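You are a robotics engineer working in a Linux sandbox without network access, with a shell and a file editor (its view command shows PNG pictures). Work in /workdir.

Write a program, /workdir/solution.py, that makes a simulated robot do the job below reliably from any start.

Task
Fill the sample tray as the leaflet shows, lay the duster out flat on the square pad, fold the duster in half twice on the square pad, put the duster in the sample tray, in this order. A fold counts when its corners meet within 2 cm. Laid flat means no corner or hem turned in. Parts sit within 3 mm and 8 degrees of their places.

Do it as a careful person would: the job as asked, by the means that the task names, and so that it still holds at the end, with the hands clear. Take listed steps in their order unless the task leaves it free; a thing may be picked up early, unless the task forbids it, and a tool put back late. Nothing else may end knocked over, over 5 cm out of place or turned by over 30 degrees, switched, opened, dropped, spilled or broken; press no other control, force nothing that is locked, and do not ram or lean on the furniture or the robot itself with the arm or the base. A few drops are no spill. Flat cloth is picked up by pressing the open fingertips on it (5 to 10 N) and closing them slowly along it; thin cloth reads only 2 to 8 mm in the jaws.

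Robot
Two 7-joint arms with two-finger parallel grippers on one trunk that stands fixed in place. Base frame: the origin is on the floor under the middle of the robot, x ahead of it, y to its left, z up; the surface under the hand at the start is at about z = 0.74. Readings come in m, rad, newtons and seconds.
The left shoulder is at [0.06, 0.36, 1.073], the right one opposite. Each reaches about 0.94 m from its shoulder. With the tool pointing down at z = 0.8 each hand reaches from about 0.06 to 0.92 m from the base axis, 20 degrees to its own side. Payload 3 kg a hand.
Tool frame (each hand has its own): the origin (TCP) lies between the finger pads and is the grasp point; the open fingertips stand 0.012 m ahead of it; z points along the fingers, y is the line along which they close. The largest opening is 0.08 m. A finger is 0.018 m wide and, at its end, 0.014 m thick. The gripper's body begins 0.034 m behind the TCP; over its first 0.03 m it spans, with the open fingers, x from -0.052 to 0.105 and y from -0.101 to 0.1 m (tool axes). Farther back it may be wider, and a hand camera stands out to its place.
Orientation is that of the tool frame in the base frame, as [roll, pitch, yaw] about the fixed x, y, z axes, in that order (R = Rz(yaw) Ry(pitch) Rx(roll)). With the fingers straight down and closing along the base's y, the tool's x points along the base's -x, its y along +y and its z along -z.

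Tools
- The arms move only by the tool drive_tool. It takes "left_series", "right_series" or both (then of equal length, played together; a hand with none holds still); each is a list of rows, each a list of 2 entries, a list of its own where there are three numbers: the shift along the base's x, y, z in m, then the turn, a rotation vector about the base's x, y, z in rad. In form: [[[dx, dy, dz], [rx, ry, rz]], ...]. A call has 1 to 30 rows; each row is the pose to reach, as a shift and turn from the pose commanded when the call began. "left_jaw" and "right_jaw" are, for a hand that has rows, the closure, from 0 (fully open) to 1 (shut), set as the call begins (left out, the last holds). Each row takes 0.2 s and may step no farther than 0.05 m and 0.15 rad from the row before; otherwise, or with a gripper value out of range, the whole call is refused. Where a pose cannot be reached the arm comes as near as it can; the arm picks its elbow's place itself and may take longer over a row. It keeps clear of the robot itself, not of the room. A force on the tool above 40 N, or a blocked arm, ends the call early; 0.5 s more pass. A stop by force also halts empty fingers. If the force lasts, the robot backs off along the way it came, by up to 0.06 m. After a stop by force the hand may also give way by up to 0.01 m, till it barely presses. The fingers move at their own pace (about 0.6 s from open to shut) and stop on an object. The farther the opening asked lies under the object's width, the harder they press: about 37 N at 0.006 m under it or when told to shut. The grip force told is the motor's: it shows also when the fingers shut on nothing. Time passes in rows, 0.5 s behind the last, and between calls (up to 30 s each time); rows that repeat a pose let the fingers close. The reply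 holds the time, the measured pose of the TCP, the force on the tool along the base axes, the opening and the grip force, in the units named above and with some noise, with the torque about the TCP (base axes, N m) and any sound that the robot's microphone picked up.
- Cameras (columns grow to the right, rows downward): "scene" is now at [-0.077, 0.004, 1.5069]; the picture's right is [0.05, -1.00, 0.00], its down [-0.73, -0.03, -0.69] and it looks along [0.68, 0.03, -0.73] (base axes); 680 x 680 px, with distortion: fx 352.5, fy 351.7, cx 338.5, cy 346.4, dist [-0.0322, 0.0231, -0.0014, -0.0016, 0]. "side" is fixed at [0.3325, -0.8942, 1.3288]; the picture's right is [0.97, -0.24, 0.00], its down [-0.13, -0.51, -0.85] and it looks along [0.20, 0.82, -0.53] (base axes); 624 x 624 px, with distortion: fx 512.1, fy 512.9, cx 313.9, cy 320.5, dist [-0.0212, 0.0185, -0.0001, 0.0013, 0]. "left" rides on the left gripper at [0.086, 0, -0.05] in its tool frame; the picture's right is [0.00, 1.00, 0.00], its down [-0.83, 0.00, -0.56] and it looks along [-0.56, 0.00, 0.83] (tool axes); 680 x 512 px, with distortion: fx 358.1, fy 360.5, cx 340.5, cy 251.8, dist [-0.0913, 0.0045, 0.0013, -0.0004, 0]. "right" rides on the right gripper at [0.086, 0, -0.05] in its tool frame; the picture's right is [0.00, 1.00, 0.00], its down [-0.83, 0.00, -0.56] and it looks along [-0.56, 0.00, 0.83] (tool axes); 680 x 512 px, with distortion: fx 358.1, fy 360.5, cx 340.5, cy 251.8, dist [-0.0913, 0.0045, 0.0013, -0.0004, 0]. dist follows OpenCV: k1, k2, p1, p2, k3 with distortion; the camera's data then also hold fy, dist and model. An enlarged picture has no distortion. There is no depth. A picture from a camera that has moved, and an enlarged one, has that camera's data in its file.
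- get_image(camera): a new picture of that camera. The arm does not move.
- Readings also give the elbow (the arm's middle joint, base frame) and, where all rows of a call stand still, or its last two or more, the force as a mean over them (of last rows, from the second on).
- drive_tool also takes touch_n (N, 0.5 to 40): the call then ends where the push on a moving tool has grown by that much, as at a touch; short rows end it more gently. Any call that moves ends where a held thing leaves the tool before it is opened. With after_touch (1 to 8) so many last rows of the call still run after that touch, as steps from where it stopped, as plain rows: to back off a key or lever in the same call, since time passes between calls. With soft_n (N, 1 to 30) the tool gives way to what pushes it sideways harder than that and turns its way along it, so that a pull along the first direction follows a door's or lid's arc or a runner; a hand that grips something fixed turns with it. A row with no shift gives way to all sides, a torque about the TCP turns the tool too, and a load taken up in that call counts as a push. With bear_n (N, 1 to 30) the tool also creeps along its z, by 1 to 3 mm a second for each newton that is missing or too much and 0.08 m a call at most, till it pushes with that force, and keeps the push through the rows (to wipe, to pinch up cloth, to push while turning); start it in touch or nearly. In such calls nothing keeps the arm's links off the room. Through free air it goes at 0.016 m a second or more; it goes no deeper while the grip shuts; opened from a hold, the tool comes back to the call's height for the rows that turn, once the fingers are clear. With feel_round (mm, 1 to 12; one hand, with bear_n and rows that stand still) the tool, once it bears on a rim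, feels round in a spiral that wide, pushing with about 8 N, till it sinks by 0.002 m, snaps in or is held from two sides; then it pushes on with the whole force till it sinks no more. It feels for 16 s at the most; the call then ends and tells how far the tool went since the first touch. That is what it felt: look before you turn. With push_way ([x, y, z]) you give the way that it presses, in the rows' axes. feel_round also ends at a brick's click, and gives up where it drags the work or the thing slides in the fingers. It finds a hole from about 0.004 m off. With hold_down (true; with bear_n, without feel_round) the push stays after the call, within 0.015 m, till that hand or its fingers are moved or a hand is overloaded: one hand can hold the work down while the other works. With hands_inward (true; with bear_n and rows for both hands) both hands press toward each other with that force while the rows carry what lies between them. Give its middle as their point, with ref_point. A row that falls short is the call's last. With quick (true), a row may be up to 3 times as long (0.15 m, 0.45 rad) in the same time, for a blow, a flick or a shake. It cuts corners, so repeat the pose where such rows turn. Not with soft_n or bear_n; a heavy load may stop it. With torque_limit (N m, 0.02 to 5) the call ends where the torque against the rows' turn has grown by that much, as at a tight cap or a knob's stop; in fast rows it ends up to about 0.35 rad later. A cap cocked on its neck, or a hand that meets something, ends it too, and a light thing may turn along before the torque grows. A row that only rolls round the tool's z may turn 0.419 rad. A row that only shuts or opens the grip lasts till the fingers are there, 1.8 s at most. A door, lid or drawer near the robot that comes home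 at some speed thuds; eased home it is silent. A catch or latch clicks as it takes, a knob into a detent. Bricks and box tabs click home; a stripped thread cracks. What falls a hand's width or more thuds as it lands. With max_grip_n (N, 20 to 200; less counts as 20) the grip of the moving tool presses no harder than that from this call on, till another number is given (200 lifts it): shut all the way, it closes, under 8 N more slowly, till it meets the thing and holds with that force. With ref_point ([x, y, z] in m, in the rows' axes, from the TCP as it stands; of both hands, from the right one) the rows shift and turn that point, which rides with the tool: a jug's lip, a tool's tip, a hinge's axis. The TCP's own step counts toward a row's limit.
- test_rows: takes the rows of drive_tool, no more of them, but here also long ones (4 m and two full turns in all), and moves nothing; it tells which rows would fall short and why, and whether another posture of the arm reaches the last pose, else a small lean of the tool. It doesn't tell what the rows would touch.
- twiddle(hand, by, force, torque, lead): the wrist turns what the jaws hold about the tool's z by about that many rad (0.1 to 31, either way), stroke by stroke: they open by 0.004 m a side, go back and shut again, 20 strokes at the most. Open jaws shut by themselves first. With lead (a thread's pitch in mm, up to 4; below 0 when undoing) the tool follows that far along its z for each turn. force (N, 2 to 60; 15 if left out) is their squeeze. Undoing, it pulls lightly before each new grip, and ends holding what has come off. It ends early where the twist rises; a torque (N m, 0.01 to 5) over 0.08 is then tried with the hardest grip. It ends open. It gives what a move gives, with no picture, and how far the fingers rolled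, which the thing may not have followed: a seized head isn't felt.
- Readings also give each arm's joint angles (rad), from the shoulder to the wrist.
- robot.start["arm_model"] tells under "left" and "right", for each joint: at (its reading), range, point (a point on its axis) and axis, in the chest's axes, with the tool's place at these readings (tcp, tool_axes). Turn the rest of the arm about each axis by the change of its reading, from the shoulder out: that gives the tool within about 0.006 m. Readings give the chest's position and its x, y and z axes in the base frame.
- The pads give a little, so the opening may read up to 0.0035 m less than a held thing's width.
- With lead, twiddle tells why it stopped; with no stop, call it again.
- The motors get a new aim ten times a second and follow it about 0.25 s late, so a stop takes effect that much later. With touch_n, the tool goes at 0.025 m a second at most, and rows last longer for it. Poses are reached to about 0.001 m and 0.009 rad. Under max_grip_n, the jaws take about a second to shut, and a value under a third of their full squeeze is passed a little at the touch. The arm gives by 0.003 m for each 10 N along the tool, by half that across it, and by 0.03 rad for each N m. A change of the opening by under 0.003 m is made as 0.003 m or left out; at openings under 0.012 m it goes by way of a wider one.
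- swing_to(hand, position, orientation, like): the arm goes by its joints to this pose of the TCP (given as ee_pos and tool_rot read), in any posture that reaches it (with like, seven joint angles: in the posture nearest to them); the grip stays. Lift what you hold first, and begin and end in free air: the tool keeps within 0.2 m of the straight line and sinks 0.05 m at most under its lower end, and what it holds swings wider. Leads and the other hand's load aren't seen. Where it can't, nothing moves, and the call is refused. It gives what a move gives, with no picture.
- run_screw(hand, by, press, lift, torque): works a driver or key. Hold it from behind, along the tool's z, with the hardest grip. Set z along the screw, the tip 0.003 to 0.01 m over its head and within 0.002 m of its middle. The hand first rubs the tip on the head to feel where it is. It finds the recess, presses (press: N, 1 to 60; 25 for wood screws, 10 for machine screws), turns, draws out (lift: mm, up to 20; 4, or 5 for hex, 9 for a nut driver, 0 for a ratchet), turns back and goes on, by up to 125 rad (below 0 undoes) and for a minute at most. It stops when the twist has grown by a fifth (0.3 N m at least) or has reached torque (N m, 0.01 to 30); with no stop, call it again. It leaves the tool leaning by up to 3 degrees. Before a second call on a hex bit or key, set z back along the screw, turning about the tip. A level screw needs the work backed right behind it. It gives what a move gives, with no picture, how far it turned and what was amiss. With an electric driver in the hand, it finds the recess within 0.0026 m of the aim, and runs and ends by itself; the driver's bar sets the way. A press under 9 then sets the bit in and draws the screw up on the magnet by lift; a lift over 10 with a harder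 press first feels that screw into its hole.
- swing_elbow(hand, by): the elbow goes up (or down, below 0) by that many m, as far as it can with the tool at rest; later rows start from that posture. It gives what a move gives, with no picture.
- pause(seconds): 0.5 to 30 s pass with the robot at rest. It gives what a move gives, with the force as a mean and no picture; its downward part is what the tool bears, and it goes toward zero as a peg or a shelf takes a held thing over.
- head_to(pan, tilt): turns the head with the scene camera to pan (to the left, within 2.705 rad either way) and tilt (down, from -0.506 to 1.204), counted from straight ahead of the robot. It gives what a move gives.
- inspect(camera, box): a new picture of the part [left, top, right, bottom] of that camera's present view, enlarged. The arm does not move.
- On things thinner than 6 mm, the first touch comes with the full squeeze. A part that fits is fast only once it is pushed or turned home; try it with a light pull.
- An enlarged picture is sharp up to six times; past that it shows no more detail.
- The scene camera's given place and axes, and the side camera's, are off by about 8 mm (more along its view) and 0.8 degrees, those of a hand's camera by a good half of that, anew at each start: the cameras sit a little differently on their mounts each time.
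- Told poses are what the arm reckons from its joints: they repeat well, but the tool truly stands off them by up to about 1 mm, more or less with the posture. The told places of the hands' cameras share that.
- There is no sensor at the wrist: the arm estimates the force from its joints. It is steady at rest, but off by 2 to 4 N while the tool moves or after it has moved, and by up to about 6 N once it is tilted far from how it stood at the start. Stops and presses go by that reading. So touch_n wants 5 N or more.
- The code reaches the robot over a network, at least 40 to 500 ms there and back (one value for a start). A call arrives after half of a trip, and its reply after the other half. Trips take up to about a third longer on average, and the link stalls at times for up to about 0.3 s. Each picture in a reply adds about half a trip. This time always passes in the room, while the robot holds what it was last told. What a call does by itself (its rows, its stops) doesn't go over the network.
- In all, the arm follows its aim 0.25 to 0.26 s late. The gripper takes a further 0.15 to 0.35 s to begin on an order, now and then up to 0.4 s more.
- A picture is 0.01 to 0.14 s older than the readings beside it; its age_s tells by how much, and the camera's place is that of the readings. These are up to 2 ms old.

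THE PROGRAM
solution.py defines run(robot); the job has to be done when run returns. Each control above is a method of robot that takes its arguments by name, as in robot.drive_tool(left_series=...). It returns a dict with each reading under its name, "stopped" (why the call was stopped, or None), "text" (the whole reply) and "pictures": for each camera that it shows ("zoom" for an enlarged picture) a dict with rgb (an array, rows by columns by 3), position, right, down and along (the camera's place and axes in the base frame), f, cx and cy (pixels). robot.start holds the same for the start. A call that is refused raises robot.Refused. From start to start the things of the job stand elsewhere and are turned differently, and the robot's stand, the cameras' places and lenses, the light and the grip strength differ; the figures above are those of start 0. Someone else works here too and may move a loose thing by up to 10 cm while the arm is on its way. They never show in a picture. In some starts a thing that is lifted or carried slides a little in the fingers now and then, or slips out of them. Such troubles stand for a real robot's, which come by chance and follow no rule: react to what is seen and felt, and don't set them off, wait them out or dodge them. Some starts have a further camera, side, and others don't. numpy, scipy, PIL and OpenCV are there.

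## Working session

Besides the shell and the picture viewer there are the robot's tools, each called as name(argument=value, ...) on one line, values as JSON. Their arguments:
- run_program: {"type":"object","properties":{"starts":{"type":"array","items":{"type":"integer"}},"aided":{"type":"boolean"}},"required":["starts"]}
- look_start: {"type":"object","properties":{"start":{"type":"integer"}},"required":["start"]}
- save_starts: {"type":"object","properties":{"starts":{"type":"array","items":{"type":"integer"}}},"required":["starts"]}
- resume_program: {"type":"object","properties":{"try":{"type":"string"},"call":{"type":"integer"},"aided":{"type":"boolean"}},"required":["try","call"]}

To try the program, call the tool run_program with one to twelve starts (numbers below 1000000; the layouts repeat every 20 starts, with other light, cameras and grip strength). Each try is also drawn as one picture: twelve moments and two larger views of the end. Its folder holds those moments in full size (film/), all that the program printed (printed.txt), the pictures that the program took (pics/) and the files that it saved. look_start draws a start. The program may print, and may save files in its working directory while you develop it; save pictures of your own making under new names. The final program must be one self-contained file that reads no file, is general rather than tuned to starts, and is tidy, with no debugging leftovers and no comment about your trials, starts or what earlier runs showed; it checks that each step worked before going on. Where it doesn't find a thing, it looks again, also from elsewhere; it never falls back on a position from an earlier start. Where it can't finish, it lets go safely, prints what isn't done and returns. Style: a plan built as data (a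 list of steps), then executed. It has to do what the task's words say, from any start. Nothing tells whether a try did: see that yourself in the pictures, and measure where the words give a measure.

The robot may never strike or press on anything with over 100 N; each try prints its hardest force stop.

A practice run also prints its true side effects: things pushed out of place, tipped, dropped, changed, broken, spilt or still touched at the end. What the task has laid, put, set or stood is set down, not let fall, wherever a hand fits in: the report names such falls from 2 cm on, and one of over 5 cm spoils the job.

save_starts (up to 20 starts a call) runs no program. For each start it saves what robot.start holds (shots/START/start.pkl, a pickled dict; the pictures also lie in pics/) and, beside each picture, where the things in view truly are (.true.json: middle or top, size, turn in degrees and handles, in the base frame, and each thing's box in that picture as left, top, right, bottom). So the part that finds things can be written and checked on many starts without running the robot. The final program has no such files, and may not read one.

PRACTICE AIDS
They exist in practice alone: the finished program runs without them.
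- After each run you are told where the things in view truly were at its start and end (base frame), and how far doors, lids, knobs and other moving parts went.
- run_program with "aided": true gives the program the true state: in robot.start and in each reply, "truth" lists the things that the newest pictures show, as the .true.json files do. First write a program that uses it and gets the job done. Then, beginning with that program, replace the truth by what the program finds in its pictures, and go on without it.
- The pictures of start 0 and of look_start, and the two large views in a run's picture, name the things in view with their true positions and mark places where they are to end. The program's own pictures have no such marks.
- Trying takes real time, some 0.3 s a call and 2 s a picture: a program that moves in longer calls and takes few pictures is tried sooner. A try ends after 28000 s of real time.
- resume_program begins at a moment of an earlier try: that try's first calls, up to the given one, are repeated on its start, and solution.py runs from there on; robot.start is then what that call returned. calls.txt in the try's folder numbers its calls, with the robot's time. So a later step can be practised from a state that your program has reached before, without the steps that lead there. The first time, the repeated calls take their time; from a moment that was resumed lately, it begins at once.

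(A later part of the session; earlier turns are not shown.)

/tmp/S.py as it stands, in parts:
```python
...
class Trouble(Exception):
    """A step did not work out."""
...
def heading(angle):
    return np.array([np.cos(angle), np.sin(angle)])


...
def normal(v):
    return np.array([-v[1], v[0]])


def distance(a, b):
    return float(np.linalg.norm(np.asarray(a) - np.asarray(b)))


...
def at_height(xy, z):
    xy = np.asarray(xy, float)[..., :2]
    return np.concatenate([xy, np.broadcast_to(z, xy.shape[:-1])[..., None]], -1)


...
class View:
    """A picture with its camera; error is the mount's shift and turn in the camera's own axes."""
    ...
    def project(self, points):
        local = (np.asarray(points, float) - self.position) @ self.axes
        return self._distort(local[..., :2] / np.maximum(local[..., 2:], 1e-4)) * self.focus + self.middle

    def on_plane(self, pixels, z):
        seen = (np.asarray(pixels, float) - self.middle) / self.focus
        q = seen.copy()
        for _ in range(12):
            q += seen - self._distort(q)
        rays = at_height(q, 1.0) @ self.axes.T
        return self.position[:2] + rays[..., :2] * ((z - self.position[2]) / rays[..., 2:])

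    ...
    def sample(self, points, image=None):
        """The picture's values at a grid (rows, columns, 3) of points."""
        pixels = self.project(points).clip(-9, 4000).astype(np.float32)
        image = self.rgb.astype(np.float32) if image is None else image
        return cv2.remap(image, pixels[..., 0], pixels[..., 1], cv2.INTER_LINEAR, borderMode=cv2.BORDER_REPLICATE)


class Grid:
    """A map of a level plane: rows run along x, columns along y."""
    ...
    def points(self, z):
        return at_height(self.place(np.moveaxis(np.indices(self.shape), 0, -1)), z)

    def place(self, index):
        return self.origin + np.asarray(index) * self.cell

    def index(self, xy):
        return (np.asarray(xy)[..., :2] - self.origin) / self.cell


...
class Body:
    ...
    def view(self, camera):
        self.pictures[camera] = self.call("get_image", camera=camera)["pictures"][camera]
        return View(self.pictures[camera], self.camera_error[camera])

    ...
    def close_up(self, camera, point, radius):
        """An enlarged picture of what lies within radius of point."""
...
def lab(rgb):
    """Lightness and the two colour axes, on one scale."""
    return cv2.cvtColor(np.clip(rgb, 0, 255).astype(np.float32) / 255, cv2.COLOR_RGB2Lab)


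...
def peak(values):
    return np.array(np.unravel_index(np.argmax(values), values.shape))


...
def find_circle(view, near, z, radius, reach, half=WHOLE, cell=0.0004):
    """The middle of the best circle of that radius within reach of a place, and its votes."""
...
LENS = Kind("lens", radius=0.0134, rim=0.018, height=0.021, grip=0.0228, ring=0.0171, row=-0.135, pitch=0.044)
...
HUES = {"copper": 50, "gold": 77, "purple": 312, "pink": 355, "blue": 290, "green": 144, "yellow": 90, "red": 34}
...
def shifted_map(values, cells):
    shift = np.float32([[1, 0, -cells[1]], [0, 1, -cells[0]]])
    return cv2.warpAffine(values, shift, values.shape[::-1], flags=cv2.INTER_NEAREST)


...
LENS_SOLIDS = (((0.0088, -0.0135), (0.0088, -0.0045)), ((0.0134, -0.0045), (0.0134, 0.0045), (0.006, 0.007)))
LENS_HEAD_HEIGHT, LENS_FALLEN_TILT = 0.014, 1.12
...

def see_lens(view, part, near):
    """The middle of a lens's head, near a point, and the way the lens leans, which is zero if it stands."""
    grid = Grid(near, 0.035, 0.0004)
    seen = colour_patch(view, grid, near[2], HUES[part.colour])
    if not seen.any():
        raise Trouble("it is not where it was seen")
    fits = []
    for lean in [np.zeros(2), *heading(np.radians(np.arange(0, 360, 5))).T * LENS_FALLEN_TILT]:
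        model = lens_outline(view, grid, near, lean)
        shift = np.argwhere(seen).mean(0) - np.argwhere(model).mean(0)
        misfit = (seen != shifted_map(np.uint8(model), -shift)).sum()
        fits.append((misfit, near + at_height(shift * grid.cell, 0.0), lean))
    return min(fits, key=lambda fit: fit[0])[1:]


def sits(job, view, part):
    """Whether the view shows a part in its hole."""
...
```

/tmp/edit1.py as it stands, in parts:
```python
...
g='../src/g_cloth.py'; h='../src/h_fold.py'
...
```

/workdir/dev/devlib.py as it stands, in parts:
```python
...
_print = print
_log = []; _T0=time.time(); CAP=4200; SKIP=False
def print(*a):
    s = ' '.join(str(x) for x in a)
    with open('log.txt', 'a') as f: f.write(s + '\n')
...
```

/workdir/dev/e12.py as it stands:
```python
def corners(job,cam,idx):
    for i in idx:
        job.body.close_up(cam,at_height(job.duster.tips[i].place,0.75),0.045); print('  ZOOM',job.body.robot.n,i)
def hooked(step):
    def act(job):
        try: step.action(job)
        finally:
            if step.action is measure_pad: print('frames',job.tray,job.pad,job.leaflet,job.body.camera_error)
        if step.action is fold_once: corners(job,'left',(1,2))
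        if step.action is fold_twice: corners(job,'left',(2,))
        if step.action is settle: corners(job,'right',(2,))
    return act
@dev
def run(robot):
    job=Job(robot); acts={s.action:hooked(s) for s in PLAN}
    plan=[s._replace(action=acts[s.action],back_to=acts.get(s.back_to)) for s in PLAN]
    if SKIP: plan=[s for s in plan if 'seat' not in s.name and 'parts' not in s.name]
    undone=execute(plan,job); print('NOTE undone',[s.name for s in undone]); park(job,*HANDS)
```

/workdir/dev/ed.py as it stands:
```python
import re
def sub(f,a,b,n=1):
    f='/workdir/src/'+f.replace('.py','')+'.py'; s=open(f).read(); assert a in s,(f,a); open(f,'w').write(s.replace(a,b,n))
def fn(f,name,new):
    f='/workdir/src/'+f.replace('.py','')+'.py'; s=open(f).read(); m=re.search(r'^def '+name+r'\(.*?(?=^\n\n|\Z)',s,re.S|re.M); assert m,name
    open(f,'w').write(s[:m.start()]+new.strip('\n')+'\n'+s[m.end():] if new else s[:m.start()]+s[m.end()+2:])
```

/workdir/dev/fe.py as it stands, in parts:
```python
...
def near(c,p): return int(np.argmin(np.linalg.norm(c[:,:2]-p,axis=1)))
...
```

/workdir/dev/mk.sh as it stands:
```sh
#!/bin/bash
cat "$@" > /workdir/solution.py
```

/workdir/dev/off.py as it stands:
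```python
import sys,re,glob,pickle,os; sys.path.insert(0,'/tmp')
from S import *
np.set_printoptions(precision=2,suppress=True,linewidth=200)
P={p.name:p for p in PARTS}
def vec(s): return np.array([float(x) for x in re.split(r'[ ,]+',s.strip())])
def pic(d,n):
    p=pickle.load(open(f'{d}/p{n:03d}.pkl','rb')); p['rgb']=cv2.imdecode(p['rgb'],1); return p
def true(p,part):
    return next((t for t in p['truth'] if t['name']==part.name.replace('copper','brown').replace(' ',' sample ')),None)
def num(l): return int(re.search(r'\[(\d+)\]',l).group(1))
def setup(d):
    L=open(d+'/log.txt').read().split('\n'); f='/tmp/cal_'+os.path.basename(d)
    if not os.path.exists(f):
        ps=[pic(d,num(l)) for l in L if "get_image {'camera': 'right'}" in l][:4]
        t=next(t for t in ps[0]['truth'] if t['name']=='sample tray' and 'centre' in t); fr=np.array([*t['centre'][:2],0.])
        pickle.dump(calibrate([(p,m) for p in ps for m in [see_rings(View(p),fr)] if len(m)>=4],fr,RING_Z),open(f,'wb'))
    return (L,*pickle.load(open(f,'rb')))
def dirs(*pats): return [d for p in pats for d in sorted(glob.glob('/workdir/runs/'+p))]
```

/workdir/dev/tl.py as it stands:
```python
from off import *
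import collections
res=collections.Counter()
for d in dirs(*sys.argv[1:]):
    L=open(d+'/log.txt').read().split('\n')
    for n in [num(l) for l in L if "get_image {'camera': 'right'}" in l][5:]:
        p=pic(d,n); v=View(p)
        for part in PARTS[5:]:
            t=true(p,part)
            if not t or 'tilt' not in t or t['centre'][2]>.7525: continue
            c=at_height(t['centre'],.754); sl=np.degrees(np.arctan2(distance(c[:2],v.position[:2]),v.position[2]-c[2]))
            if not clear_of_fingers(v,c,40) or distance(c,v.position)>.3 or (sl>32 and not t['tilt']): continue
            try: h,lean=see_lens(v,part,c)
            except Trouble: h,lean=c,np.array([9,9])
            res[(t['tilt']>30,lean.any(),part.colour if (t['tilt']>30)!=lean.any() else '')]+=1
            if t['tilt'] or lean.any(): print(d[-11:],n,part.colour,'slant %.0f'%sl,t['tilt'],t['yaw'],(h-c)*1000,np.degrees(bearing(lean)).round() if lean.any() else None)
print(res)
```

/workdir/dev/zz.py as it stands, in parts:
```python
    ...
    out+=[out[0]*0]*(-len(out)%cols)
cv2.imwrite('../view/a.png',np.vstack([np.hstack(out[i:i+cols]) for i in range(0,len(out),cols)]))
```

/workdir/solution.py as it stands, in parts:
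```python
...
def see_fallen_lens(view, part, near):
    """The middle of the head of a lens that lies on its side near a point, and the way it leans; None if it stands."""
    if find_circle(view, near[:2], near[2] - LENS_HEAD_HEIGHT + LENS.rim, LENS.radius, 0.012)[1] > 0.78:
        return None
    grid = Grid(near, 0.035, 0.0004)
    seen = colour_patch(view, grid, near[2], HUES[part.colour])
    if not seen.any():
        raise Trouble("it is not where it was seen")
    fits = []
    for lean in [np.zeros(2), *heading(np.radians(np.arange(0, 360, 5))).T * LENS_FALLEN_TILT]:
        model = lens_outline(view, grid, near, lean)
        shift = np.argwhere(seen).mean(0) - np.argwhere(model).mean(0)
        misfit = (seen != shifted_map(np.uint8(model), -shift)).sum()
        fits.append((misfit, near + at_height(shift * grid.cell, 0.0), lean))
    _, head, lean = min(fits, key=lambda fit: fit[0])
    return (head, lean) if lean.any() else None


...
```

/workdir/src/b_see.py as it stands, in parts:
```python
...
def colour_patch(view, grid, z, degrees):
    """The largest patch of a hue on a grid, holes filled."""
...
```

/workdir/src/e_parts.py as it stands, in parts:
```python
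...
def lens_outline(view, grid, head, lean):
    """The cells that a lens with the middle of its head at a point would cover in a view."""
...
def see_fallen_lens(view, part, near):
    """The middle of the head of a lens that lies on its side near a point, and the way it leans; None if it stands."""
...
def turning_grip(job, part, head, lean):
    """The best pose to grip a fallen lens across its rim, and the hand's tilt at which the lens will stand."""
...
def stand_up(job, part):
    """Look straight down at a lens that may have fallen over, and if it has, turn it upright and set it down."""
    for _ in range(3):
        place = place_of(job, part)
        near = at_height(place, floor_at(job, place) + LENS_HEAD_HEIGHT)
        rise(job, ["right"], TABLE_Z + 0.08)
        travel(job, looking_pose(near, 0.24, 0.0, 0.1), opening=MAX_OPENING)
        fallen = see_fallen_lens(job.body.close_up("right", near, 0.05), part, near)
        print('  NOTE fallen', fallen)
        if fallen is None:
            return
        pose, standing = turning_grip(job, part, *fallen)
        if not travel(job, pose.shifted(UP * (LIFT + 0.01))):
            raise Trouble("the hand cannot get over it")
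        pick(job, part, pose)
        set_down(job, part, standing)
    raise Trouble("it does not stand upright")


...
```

```bash
cd /workdir/dev; cat ../src/*.py > /tmp/S.py; python - <<'EOF'
from off import *
out=[]
for d,name in (('../runs/067_start51','purple'),('../runs/067_start44','blue')):
    L=open(d+'/log.txt').read().split('\n')
    ns=[num(l) for l in L if ' inspect ' in l]
    if name=='blue': ns=ns[2:4]; i=[k for k,l in enumerate(L) if 'DROP blue' in l][0]; print('\n'.join(l[:130] for l in L[i+14:i+32]))
    else: ns=ns[:5]+[65]
    for n in ns:
        p=pic(d,n); t=true(p,P[name+' lens']); print(n,t)
        v=View(p); c=v.project(np.array(t['centre'])); s=0.035*v.focus[0]/distance(v.position,t['centre'])
        M=np.float32([[140/s,0,140-c[0]*140/s],[0,140/s,140-c[1]*140/s]])
        im=cv2.warpAffine(p['rgb'],M,(280,280),flags=cv2.INTER_CUBIC)[...,::-1].copy(); cv2.putText(im,f"{n} t{t['tilt']} y{t['yaw']}",(3,14),0,.5,(0,255,255),1); out.append(im)
out+=[out[0]*0]*(-len(out)%4); cv2.imwrite('../view/a.png',np.vstack([np.hstack(out[i:i+4]) for i in range(0,len(out),4)]))
EOF
grep "^4[2-7] \|^5[5-9] " ../runs/067_start51/joints.txt | sed 's/.*|//' | cut -c50-
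```

```text
39 {'name': 'purple sample lens', 'centre': [0.607, -0.572, 0.752], 'size': [0.027, 0.027, 0.021], 'yaw': 135.0, 'tilt': 64, 'foot_top_z': [0.73, 0.774]}
51 {'name': 'purple sample lens', 'centre': [0.599, -0.583, 0.754], 'size': [0.027, 0.027, 0.021], 'yaw': -135.0, 'tilt': 90, 'foot_top_z': [0.737, 0.77]}
63 {'name': 'purple sample lens', 'centre': [0.598, -0.578, 0.751], 'size': [0.027, 0.027, 0.021], 'yaw': -141.0, 'tilt': 180, 'foot_top_z': [0.74, 0.761]}
81 {'name': 'purple sample lens', 'centre': [0.596, -0.58, 0.751], 'size': [0.027, 0.027, 0.021], 'yaw': -134.0, 'tilt': 180, 'foot_top_z': [0.74, 0.761]}
99 {'name': 'purple sample lens', 'centre': [0.594, -0.58, 0.751], 'size': [0.027, 0.027, 0.021], 'yaw': -135.0, 'tilt': 180, 'foot_top_z': [0.74, 0.761]}
65 {'name': 'purple sample lens', 'centre': [0.598, -0.578, 0.751], 'size': [0.027, 0.027, 0.021], 'yaw': -141.0, 'tilt': 180, 'foot_top_z': [0.74, 0.761]}
STEP seat the pink lens 107
STEP seat the blue lens 107
   [108] t=166.9 drive_tool {'right_jaw': 0.0} Rx5 [0.6086, -0.4525, 0.9085] F[0.2, -0.3, 0.3] o=0.08/0.0
   [109] t=166.9 inspect {'camera': 'right', 'box': [237, 169, 442, 324]}
  NOTE fallen (array([ 0.5826, -0.4513,  0.754 ]), array([-1.12,  0.  ]))
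   [110] t=169.1 drive_tool {} Rx5 [0.5823, -0.4519, 0.8142] F[0.0, -0.6, 0.4] o=0.08/0.1
   [111] t=170.4 drive_tool {'right_jaw': 0.515} Rx3 [0.5815, -0.4516, 0.7889] F[-0.2, -2.5, 1.9] o=0.0382/0.0
   [112] t=172.2 drive_tool {'touch_n': 7} Rx1 [0.5818, -0.4511, 0.7609] F[0.7, -2.3, 2.6] o=0.0382/0.1
   [113] t=173.5 drive_tool {'right_jaw': 1.0} Rx1 [0.5818, -0.4511, 0.761] F[0.7, -2.3, 2.5] o=0.0258/22.0
   [114] t=175.0 drive_tool {} Rx3 [0.5821, -0.4511, 0.8038] F[-0.5, -1.3, 1.2] o=0.0258/22.0
   [115] t=179.1 drive_tool {} Rx15 [0.58, -0.4584, 0.8059] F[0.4, -3.6, 0.6] o=0.0258/21.6
   [116] t=181.5 drive_tool {'touch_n': 5} Rx2 [0.5804, -0.4587, 0.774] F[-0.7, -2.1, 1.5] o=0.0258/21.9 stopped in row 2 (right h
   [117] t=182.8 drive_tool {'right_jaw': 0.577} Rx1 [0.5805, -0.4586, 0.7741] F[-0.7, -1.8, 1.4] o=0.0338/0.1
   [118] t=184.2 drive_tool {} Rx3 [0.5798, -0.4593, 0.8168] F[-2.2, -2.0, 0.8] o=0.0338/0.0
   [119] t=188.1 drive_tool {'right_jaw': 0.0} Rx16 [0.6081, -0.4581, 0.9084] F[1.5, -1.0, 0.4] o=0.08/0.1
   [120] t=188.1 inspect {'camera': 'right', 'box': [236, 171, 441, 325]}
  NOTE fallen None
   [121] t=192.5 drive_tool {'right_jaw': 0.0} Rx14 [0.5798, -0.4591, 0.8107] F[0.4, -2.1, -0.4] o=0.08/0.0
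109 {'name': 'blue sample lens', 'centre': [0.586, -0.453, 0.752], 'size': [0.027, 0.027, 0.021], 'yaw': -53.0, 'tilt': 64, 'foot_top_z': [0.731, 0.773]}
120 {'name': 'blue sample lens', 'centre': [0.58, -0.459, 0.751], 'size': [0.027, 0.027, 0.021], 'yaw': 50.0, 'tilt': 0, 'foot_top_z': [0.74, 0.761]}
68] e[0.2188, -0.613, 1.205] p[0.6072, -0.5748, 0.7612] r[3.138, 0.094, -0.787]
68] e[0.2188, -0.613, 1.205] p[0.6071, -0.575, 0.7612] r[3.138, 0.094, -0.787]
01] e[0.206, -0.6071, 1.2301] p[0.6074, -0.5748, 0.8036] r[-3.139, 0.1, -0.787]
611] e[0.2869, -0.494, 1.2661] p[0.5986, -0.5802, 0.8059] r[3.133, -0.801, -1.824]
55] e[0.3039, -0.5023, 1.2371] p[0.5991, -0.5785, 0.7606] r[-3.142, -0.796, -1.831]
5] e[0.3029, -0.5028, 1.2381] p[0.599, -0.5793, 0.7607] r[-3.142, -0.796, -1.831]
13] e[0.206, -0.6248, 1.195] p[0.5985, -0.5817, 0.7611] r[3.138, 0.101, -0.614]
337] e[0.1911, -0.6221, 1.2169] p[0.5983, -0.5821, 0.8044] r[-3.138, 0.105, -0.613]
597] e[0.2832, -0.5098, 1.259] p[0.5993, -0.5797, 0.805] r[3.136, -0.801, -1.827]
539] e[0.2991, -0.5149, 1.233] p[0.5992, -0.5786, 0.7614] r[-3.137, -0.798, -1.834]
41] e[0.2991, -0.5149, 1.233] p[0.5991, -0.5789, 0.7615] r[-3.137, -0.798, -1.834]
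```

View /workdir/view/a.png

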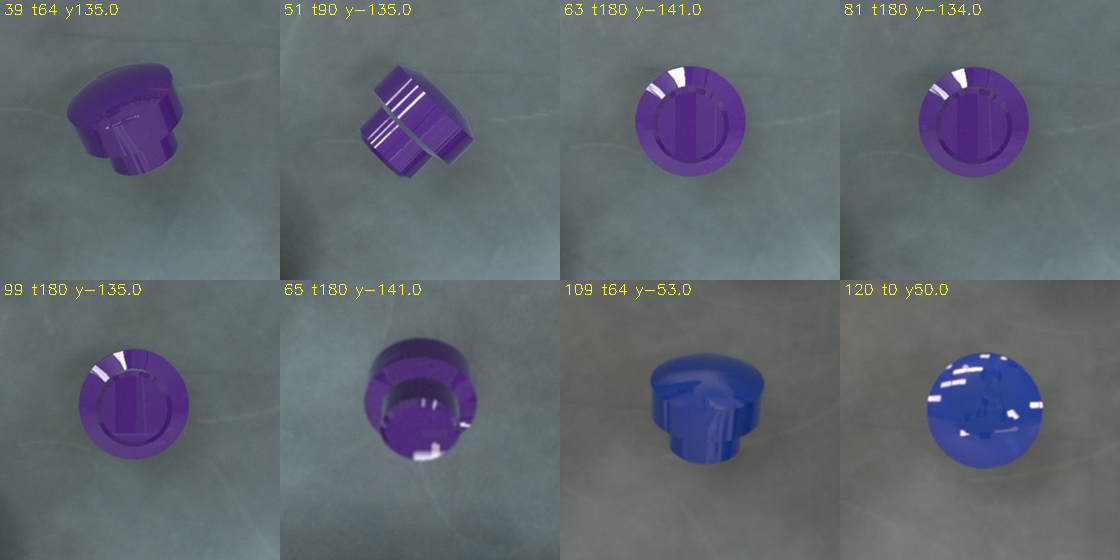

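```bash
cd /workdir/dev; python - <<'EOF'
from off import *
out=[]
for d,n,name in (('067_start51',39,'purple'),('067_start51',51,'purple'),('067_start44',109,'blue'),('056_start55',262,'pink'),('056_start51',255,'pink'),('056_start51',261,'pink')):
    p=pic('../runs/'+d,n); part=P[name+' lens']; t=true(p,part); v=View(p); c=at_height(t['centre'],.754); g=Grid(c,.035,.0004)
    im=v.sample(g.points(.754)).astype(np.uint8)[...,::-1]; m=colour_patch(v,g,.754,HUES[name]); r=see_fallen_lens(v,part,c); print(name,r)
    mod=lens_outline(v,g,*r) if r else m*0
    out.append(np.vstack([im,np.dstack([np.uint8(m)*255,np.uint8(mod)*255,np.uint8(m)*255])]))
cv2.imwrite('../view/a.png',np.hstack(out))
EOF
```

```text
purple (array([ 0.6 , -0.58,  0.75]), array([ 0.79, -0.79]))
purple (array([ 0.6 , -0.58,  0.75]), array([1.05, 0.38]))
blue (array([ 0.58, -0.45,  0.75]), array([-1.12,  0.  ]))
pink None
pink (array([ 0.41, -0.59,  0.75]), array([-1.12,  0.1 ]))
pink (array([ 0.41, -0.59,  0.75]), array([-1.12,  0.1 ]))
```

View /workdir/view/a.png

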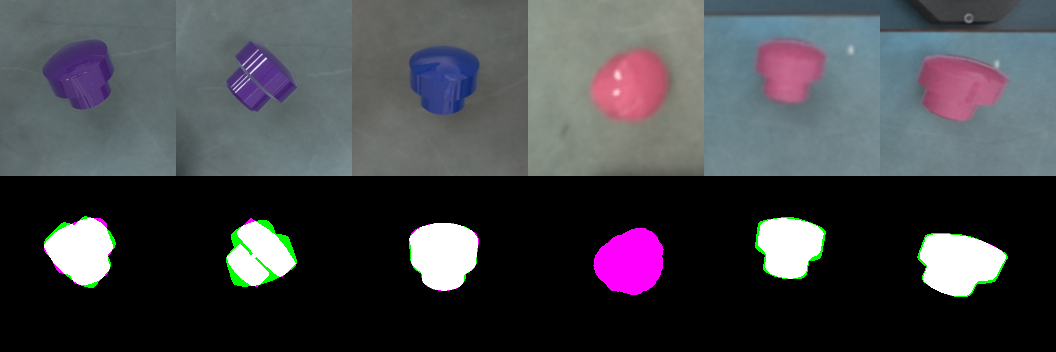

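```bash
cd /workdir/dev; cat > tl3.py <<'EOF'
from off import *
import S
C=[]
for d,n,name,az in (('067_start51',39,'purple',-160),('067_start51',51,'purple',135),('067_start44',109,'blue',180),('056_start51',246,'pink',175),('056_start51',255,'pink',175),('056_start51',261,'pink',175),('056_start55',249,'pink',-25),('056_start55',264,'pink',-25)):
    p=pic('../runs/'+d,n); part=P[name+' lens']; t=true(p,part); v=View(p); c=at_height(t['centre'],.754); g=Grid(c,.035,.0004); m=colour_patch(v,g,.754,HUES[name]); C.append((v,c,g,m,az))
def curve(v,c,g,m,tilt=1.12):
    r=[]
    for a in range(0,360,5):
        mod=lens_outline(v,g,c,heading(np.radians(a))*tilt); sh=np.argwhere(m).mean(0)-np.argwhere(mod).mean(0); r.append((m!=shifted_map(np.uint8(mod),-sh)).sum())
    return np.array(r)
for sol in (S.LENS_SOLIDS,(((0.0082,-0.0130),(0.0082,-0.0045)),((0.0128,-0.0041),(0.0128,0.0041),(0.006,0.0066))),(((0.008,-0.0125),(0.008,-0.0045)),((0.0125,-0.004),(0.0125,0.003),(0.006,0.006)))):
    S.LENS_SOLIDS=sol; print(sol)
    for v,c,g,m,az in C:
        r=curve(v,c,g,m); i=np.flatnonzero(r==ndimage.minimum_filter1d(r,11,mode='wrap')); print(az%360,m.sum(),sorted((int(r[k]),int(k*5)) for k in i)[:3])
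EOF
python tl3.py
```

```text
(((0.0088, -0.0135), (0.0088, -0.0045)), ((0.0134, -0.0045), (0.0134, 0.0045), (0.006, 0.007)))
200 3314 [(368, 315), (379, 90), (421, 205)]
135 2647 [(873, 20), (979, 255), (1053, 135)]
180 3695 [(172, 180), (339, 290), (354, 70)]
175 3892 [(403, 175), (670, 25)]
175 3005 [(410, 175), (534, 55), (866, 280)]
175 3891 [(379, 175), (584, 25)]
335 2891 [(911, 340), (1012, 85)]
335 3252 [(685, 325), (848, 90)]
(((0.0082, -0.013), (0.0082, -0.0045)), ((0.0128, -0.0041), (0.0128, 0.0041), (0.006, 0.0066)))
200 3314 [(174, 205), (320, 90), (377, 315)]
135 2647 [(638, 15), (707, 250), (727, 135)]
180 3695 [(311, 180), (520, 280), (532, 75)]
175 3892 [(277, 180), (563, 20), (933, 315)]
175 3005 [(186, 175), (351, 50), (508, 285)]
175 3891 [(206, 180), (612, 20), (612, 25)]
335 2891 [(683, 325), (696, 90), (696, 95)]
335 3252 [(505, 95), (552, 315)]
(((0.008, -0.0125), (0.008, -0.0045)), ((0.0125, -0.004), (0.0125, 0.003), (0.006, 0.006)))
200 3314 [(302, 205), (461, 90), (520, 320)]
135 2647 [(552, 140), (574, 10), (601, 255)]
180 3695 [(619, 180), (785, 270), (789, 80)]
175 3892 [(423, 185), (629, 15), (782, 290)]
175 3005 [(265, 180), (309, 45), (332, 290)]
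175 3891 [(358, 180), (609, 275), (727, 15)]
335 2891 [(521, 100), (601, 315), (601, 325)]
335 3252 [(339, 105), (505, 315), (792, 215)]
```

```bash
cd /workdir/dev; cat > tl4.py <<'EOF'
from off import *
import S
C=[]
def mask2(v,g,z):
    col=lab(cv2.GaussianBlur(v.sample(g.points(z)),(0,0),.8)); m=colour_patch(v,g,z,HUES[name]); own=np.median(col[m],0); bg=np.median(col[~m],0)
    d=(own-bg)[1:]; soft=np.maximum((col-bg)[...,1:]@d/(d@d),(col[...,0]-bg[0])/30).clip(0,1)
    return soft*ndimage.binary_dilation(m,iterations=6)
for d,n,name,az in (('067_start51',39,'purple',-160),('067_start51',51,'purple',135),('067_start44',109,'blue',180),('056_start51',246,'pink',175),('056_start51',255,'pink',175),('056_start51',261,'pink',175),('056_start55',249,'pink',-25),('056_start55',264,'pink',-25),('056_start55',262,'pink',-25),('056_start55',260,'pink',-25)):
    p=pic('../runs/'+d,n); part=P[name+' lens']; t=true(p,part); v=View(p); c=at_height(t['centre'],.754); g=Grid(c,.035,.0004); m=colour_patch(v,g,.754,HUES[name]); C.append((v,c,g,m,mask2(v,g,.754),az))
def curve(v,c,g,m,how,tilt=1.12):
    r=[]
    for a in range(0,360,5):
        mod=lens_outline(v,g,c,heading(np.radians(a))*tilt)
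        if how=='mask': 
            sh=np.argwhere(m>.5).mean(0)-np.argwhere(mod).mean(0); r.append(((m>.5)!=shifted_map(np.uint8(mod),-sh)).sum())
        else:
            k=np.float32(mod)[40:-40,40:-40]; k=k-cv2.GaussianBlur(k,(0,0),how)
            r.append(-1000*cv2.matchTemplate(np.float32(m),k,cv2.TM_CCORR).max()/np.abs(k).sum())
    return np.array(r)
S.LENS_SOLIDS=(((0.0085,-0.0133),(0.0085,-0.0045)),((0.0131,-0.0043),(0.0131,0.0043),(0.006,0.0068)))
for how in ('mask',2,4):
    print(how)
    for v,c,g,m,m2,az in C:
        r=curve(v,c,g,m2,how); i=np.flatnonzero(r==ndimage.minimum_filter1d(r,11,mode='wrap')); print(az%360,m.sum(),(m2>.5).sum(),sorted((int(r[k]),int(k*5)) for k in i)[:3])
cv2.imwrite('../view/a.png',np.hstack([np.uint8(c[4]*255)[30:-30,30:-30] for c in C]))
EOF
python tl4.py
```

```text
mask
200 3314 3434 [(186, 205), (315, 95), (355, 320)]
135 2647 2724 [(704, 15), (764, 255), (799, 135)]
180 3695 3688 [(176, 180), (403, 290), (411, 70)]
175 3892 4096 [(225, 180), (603, 20), (1017, 315)]
175 3005 3246 [(175, 175), (343, 50), (488, 285)]
175 3891 4132 [(223, 180), (651, 25), (821, 305)]
335 2891 3685 [(330, 105), (557, 315), (964, 240)]
335 3252 3933 [(182, 105), (600, 315), (739, 205)]
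335 3526 4192 [(133, 105), (202, 190)]
335 2959 3840 [(209, 105), (565, 310), (705, 205)]
2
200 3314 3434 [(-204, 205), (-161, 95), (-145, 310)]
135 2647 2724 [(-115, 135), (-102, 15), (-100, 245)]
180 3695 3688 [(-197, 180), (-145, 70), (-142, 290)]
175 3892 4096 [(-173, 180), (-110, 25), (-99, 320)]
175 3005 3246 [(-139, 175), (-121, 50), (-114, 285)]
175 3891 4132 [(-171, 180), (-108, 280), (-105, 25)]
335 2891 3685 [(-155, 115), (-118, 310), (-113, 250)]
335 3252 3933 [(-188, 105), (-118, 315), (-113, 170)]
335 3526 4192 [(-164, 110), (-151, 185), (-82, 315)]
335 2959 3840 [(-157, 110), (-120, 315), (-106, 190)]
4
200 3314 3434 [(-291, 205), (-252, 95), (-236, 310)]
135 2647 2724 [(-179, 135), (-178, 10), (-171, 245)]
180 3695 3688 [(-295, 175), (-239, 70), (-238, 285)]
175 3892 4096 [(-270, 180), (-193, 20), (-160, 320)]
175 3005 3246 [(-234, 175), (-209, 50), (-197, 285)]
175 3891 4132 [(-267, 180), (-185, 25), (-178, 280)]
335 2891 3685 [(-240, 105), (-198, 315), (-168, 245)]
335 3252 3933 [(-277, 105), (-197, 315), (-182, 205)]
335 3526 4192 [(-259, 105), (-247, 190), (-143, 320)]
335 2959 3840 [(-243, 105), (-197, 315), (-170, 190)]
```

```bash
cd /workdir/dev; cat > /tmp/e5.py <<'EOF'
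from ed import *
fn('e_parts','lens_outline','''def lens_template(view, head, lean, cell):
    """A map round the middle of a lens's head: above 0 just inside the lens's outline in a view, below 0 just outside."""
    grid, spokes = Grid(head, 0.024, cell), heading(np.linspace(0, 2 * np.pi, 24, endpoint=False)).T
    covered = np.zeros(grid.shape, np.float32)
    for solid in LENS_SOLIDS:
        points = np.concatenate([at_height(spokes * radius, z) for radius, z in solid])
        points = head + Rotation.from_rotvec([*normal(lean), 0.0]).apply(points)
        cells = grid.index(view.on_plane(view.project(points), head[2]))
        cv2.fillConvexPoly(covered, cv2.convexHull(np.int32(cells[:, ::-1].round())), 1)
    template = covered - cv2.GaussianBlur(covered, (0, 0), 2)
    return template / np.abs(template).sum()
''')
fn('e_parts','see_fallen_lens','''def see_lens(view, part, near):
    """The middle of a lens's head, near a point, and the way the lens leans, which is zero if it stands."""
    grid = Grid(near, 0.04, 0.0004)
    patch = colour_patch(view, grid, near[2], HUES[part.colour])
    if not patch.any():
        raise Trouble("it is not where it was seen")
    colour = lab(cv2.GaussianBlur(view.sample(grid.points(near[2])), (0, 0), 0.8))
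    colour -= np.median(colour[~patch], 0)
    tint = np.median(colour[patch], 0)[1:]
    tinted, gleaming = colour[..., 1:] @ tint / (tint @ tint), colour[..., 0] / 30
    seen = np.maximum(tinted, gleaming).clip(0, 1) * ndimage.binary_dilation(patch, iterations=6)
    leans = [np.zeros(2), *heading(np.radians(np.arange(0, 360, 5))).T * LENS_FALLEN_TILT]
    votes = [cv2.filter2D(seen, -1, lens_template(view, near, lean, grid.cell)) for lean in leans]
    best = np.argmax([values.max() for values in votes])
    return at_height(grid.place(peak(votes[best])), near[2]), leans[best]
''')
sub('e_parts','(((0.0088, -0.0135), (0.0088, -0.0045)), ((0.0134, -0.0045), (0.0134, 0.0045), (0.006, 0.007)))','(((0.0085, -0.0133), (0.0085, -0.0045)), ((0.0131, -0.0043), (0.0131, 0.0043), (0.006, 0.0068)))')
sub('e_parts','''        fallen = see_fallen_lens(job.body.close_up("right", near, 0.05), part, near)
        print('  NOTE fallen', fallen)
        if fallen is None:
            return
        pose, standing = turning_grip(job, part, *fallen)
''','''        head, lean = see_lens(job.body.close_up("right", near, 0.05), part, near)
        print('  NOTE fallen', head, lean)
        if not lean.any():
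            return
        pose, standing = turning_grip(job, part, head, lean)
''')
EOF
PYTHONPATH=. python /tmp/e5.py; cat ../src/*.py > /tmp/S.py; sed -i "s/if \"get_image {'camera': 'right'}\" in l\]\[5:\]/if (' inspect ' in l if '067' in d else \"get_image {'camera': 'right'}\" in l)][(0 if '067' in d else 5):(99 if '056_start5' in d or '067' in d else 9)]/" tl.py; time python tl.py '067*' '056_start5[15]' '055*' | tail -50
```

```text
067_start44 39 yellow slant 15 0 -74.0 [-6.8 -1.2  0. ] -115.0
067_start44 109 blue slant 7 64 -53.0 [-5.6  1.6  0. ] 175.0
067_start51 39 purple slant 6 64 135.0 [-7.6 -3.6  0. ] -155.0
067_start51 63 purple slant 6 180 -141.0 [-5.2 -2.4  0. ] None
067_start51 81 purple slant 6 180 -134.0 [-4.8 -1.6  0. ] None
067_start51 99 purple slant 6 180 -135.0 [-4.4 -1.6  0. ] None
056_start51 132 pink slant 30 0 96.0 [-1.6 -5.6  0. ] -70.0
056_start51 132 blue slant 22 0 145.0 [ 1.6 -5.2  0. ] -155.0
056_start51 138 blue slant 25 0 145.0 [ 1.2 -4.8  0. ] -165.0
056_start51 153 pink slant 30 0 96.0 [-2. -6.  0.] -80.0
056_start51 153 blue slant 24 0 145.0 [ 1.2 -5.2  0. ] -150.0
056_start51 246 pink slant 42 64 91.0 [-3.6 -3.6  0. ] 180.0
056_start51 255 pink slant 12 64 91.0 [-10.4  -0.8   0. ] 175.0
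056_start51 261 pink slant 39 64 91.0 [-3.2 -4.   0. ] 180.0
056_start51 288 yellow slant 25 0 -108.0 [-8.4 -4.8  0. ] 125.0
056_start51 310 yellow slant 25 0 -108.0 [-8.4 -4.8  0. ] 125.0
056_start55 207 red slant 27 0 149.0 [-2.4 -0.8  0. ] -50.0
056_start55 213 red slant 28 0 149.0 [-2.4 -0.4  0. ] -50.0
056_start55 228 red slant 26 0 149.0 [-2.4 -0.8  0. ] -50.0
056_start55 249 pink slant 38 64 -161.0 [-1.2  5.2  0. ] 105.0
056_start55 264 pink slant 36 64 -161.0 [-1.6  5.2  0. ] 105.0
055_start42 17 red slant 24 0 165.0 [-0.8  7.2  0. ] 180.0
055_start43 21 green slant 30 0 126.0 [  2.8 -10.4   0. ] -15.0
Counter({(False, np.False_, ''): 196, (True, np.True_, ''): 7, (False, np.True_, 'red'): 4, (False, np.True_, 'yellow'): 3, (True, np.False_, 'purple'): 3, (False, np.True_, 'blue'): 3, (False, np.True_, 'pink'): 2, (False, np.True_, 'green'): 1})
real	1m17.758s
user	1m15.489s
sys	0m1.247s
```

```bash
cd /workdir/dev; cat > /tmp/e6.py <<'EOF'
from ed import *
sub('e_parts','''    grid = Grid(near, 0.04, 0.0004)
    patch =''','''    if find_circle(view, near[:2], near[2] - LENS_HEAD_HEIGHT + LENS.rim, LENS.radius, 0.012)[1] > 0.78:
        return near, np.zeros(2)
    grid = Grid(near, 0.04, 0.0004)
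    patch =''')
EOF
PYTHONPATH=. python /tmp/e6.py; cat ../src/*.py > /tmp/S.py;  time python tl.py '067*' '056_start5[15]' '055*' | tail -50; cd ..; dev/mk.sh src/*.py dev/devlib.py dev/e12.py; sed -i 's/CAP=4200/CAP=5400/' solution.py; python -c "import solution"
```

```text
067_start44 39 yellow slant 15 0 -74.0 [-6.8 -1.2  0. ] -115.0
067_start44 109 blue slant 7 64 -53.0 [-5.6  1.6  0. ] 175.0
067_start51 39 purple slant 6 64 135.0 [-7.6 -3.6  0. ] -155.0
067_start51 63 purple slant 6 180 -141.0 [0. 0. 0.] None
067_start51 81 purple slant 6 180 -134.0 [0. 0. 0.] None
067_start51 99 purple slant 6 180 -135.0 [0. 0. 0.] None
056_start51 246 pink slant 42 64 91.0 [-3.6 -3.6  0. ] 180.0
056_start51 255 pink slant 12 64 91.0 [-10.4  -0.8   0. ] 175.0
056_start51 261 pink slant 39 64 91.0 [-3.2 -4.   0. ] 180.0
056_start55 249 pink slant 38 64 -161.0 [-1.2  5.2  0. ] 105.0
056_start55 264 pink slant 36 64 -161.0 [-1.6  5.2  0. ] 105.0
055_start43 21 green slant 30 0 126.0 [  2.8 -10.4   0. ] -15.0
Counter({(False, np.False_, ''): 207, (True, np.True_, ''): 7, (True, np.False_, 'purple'): 3, (False, np.True_, 'yellow'): 1, (False, np.True_, 'green'): 1})
real	0m10.441s
user	0m10.234s
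sys	0m0.229s
```

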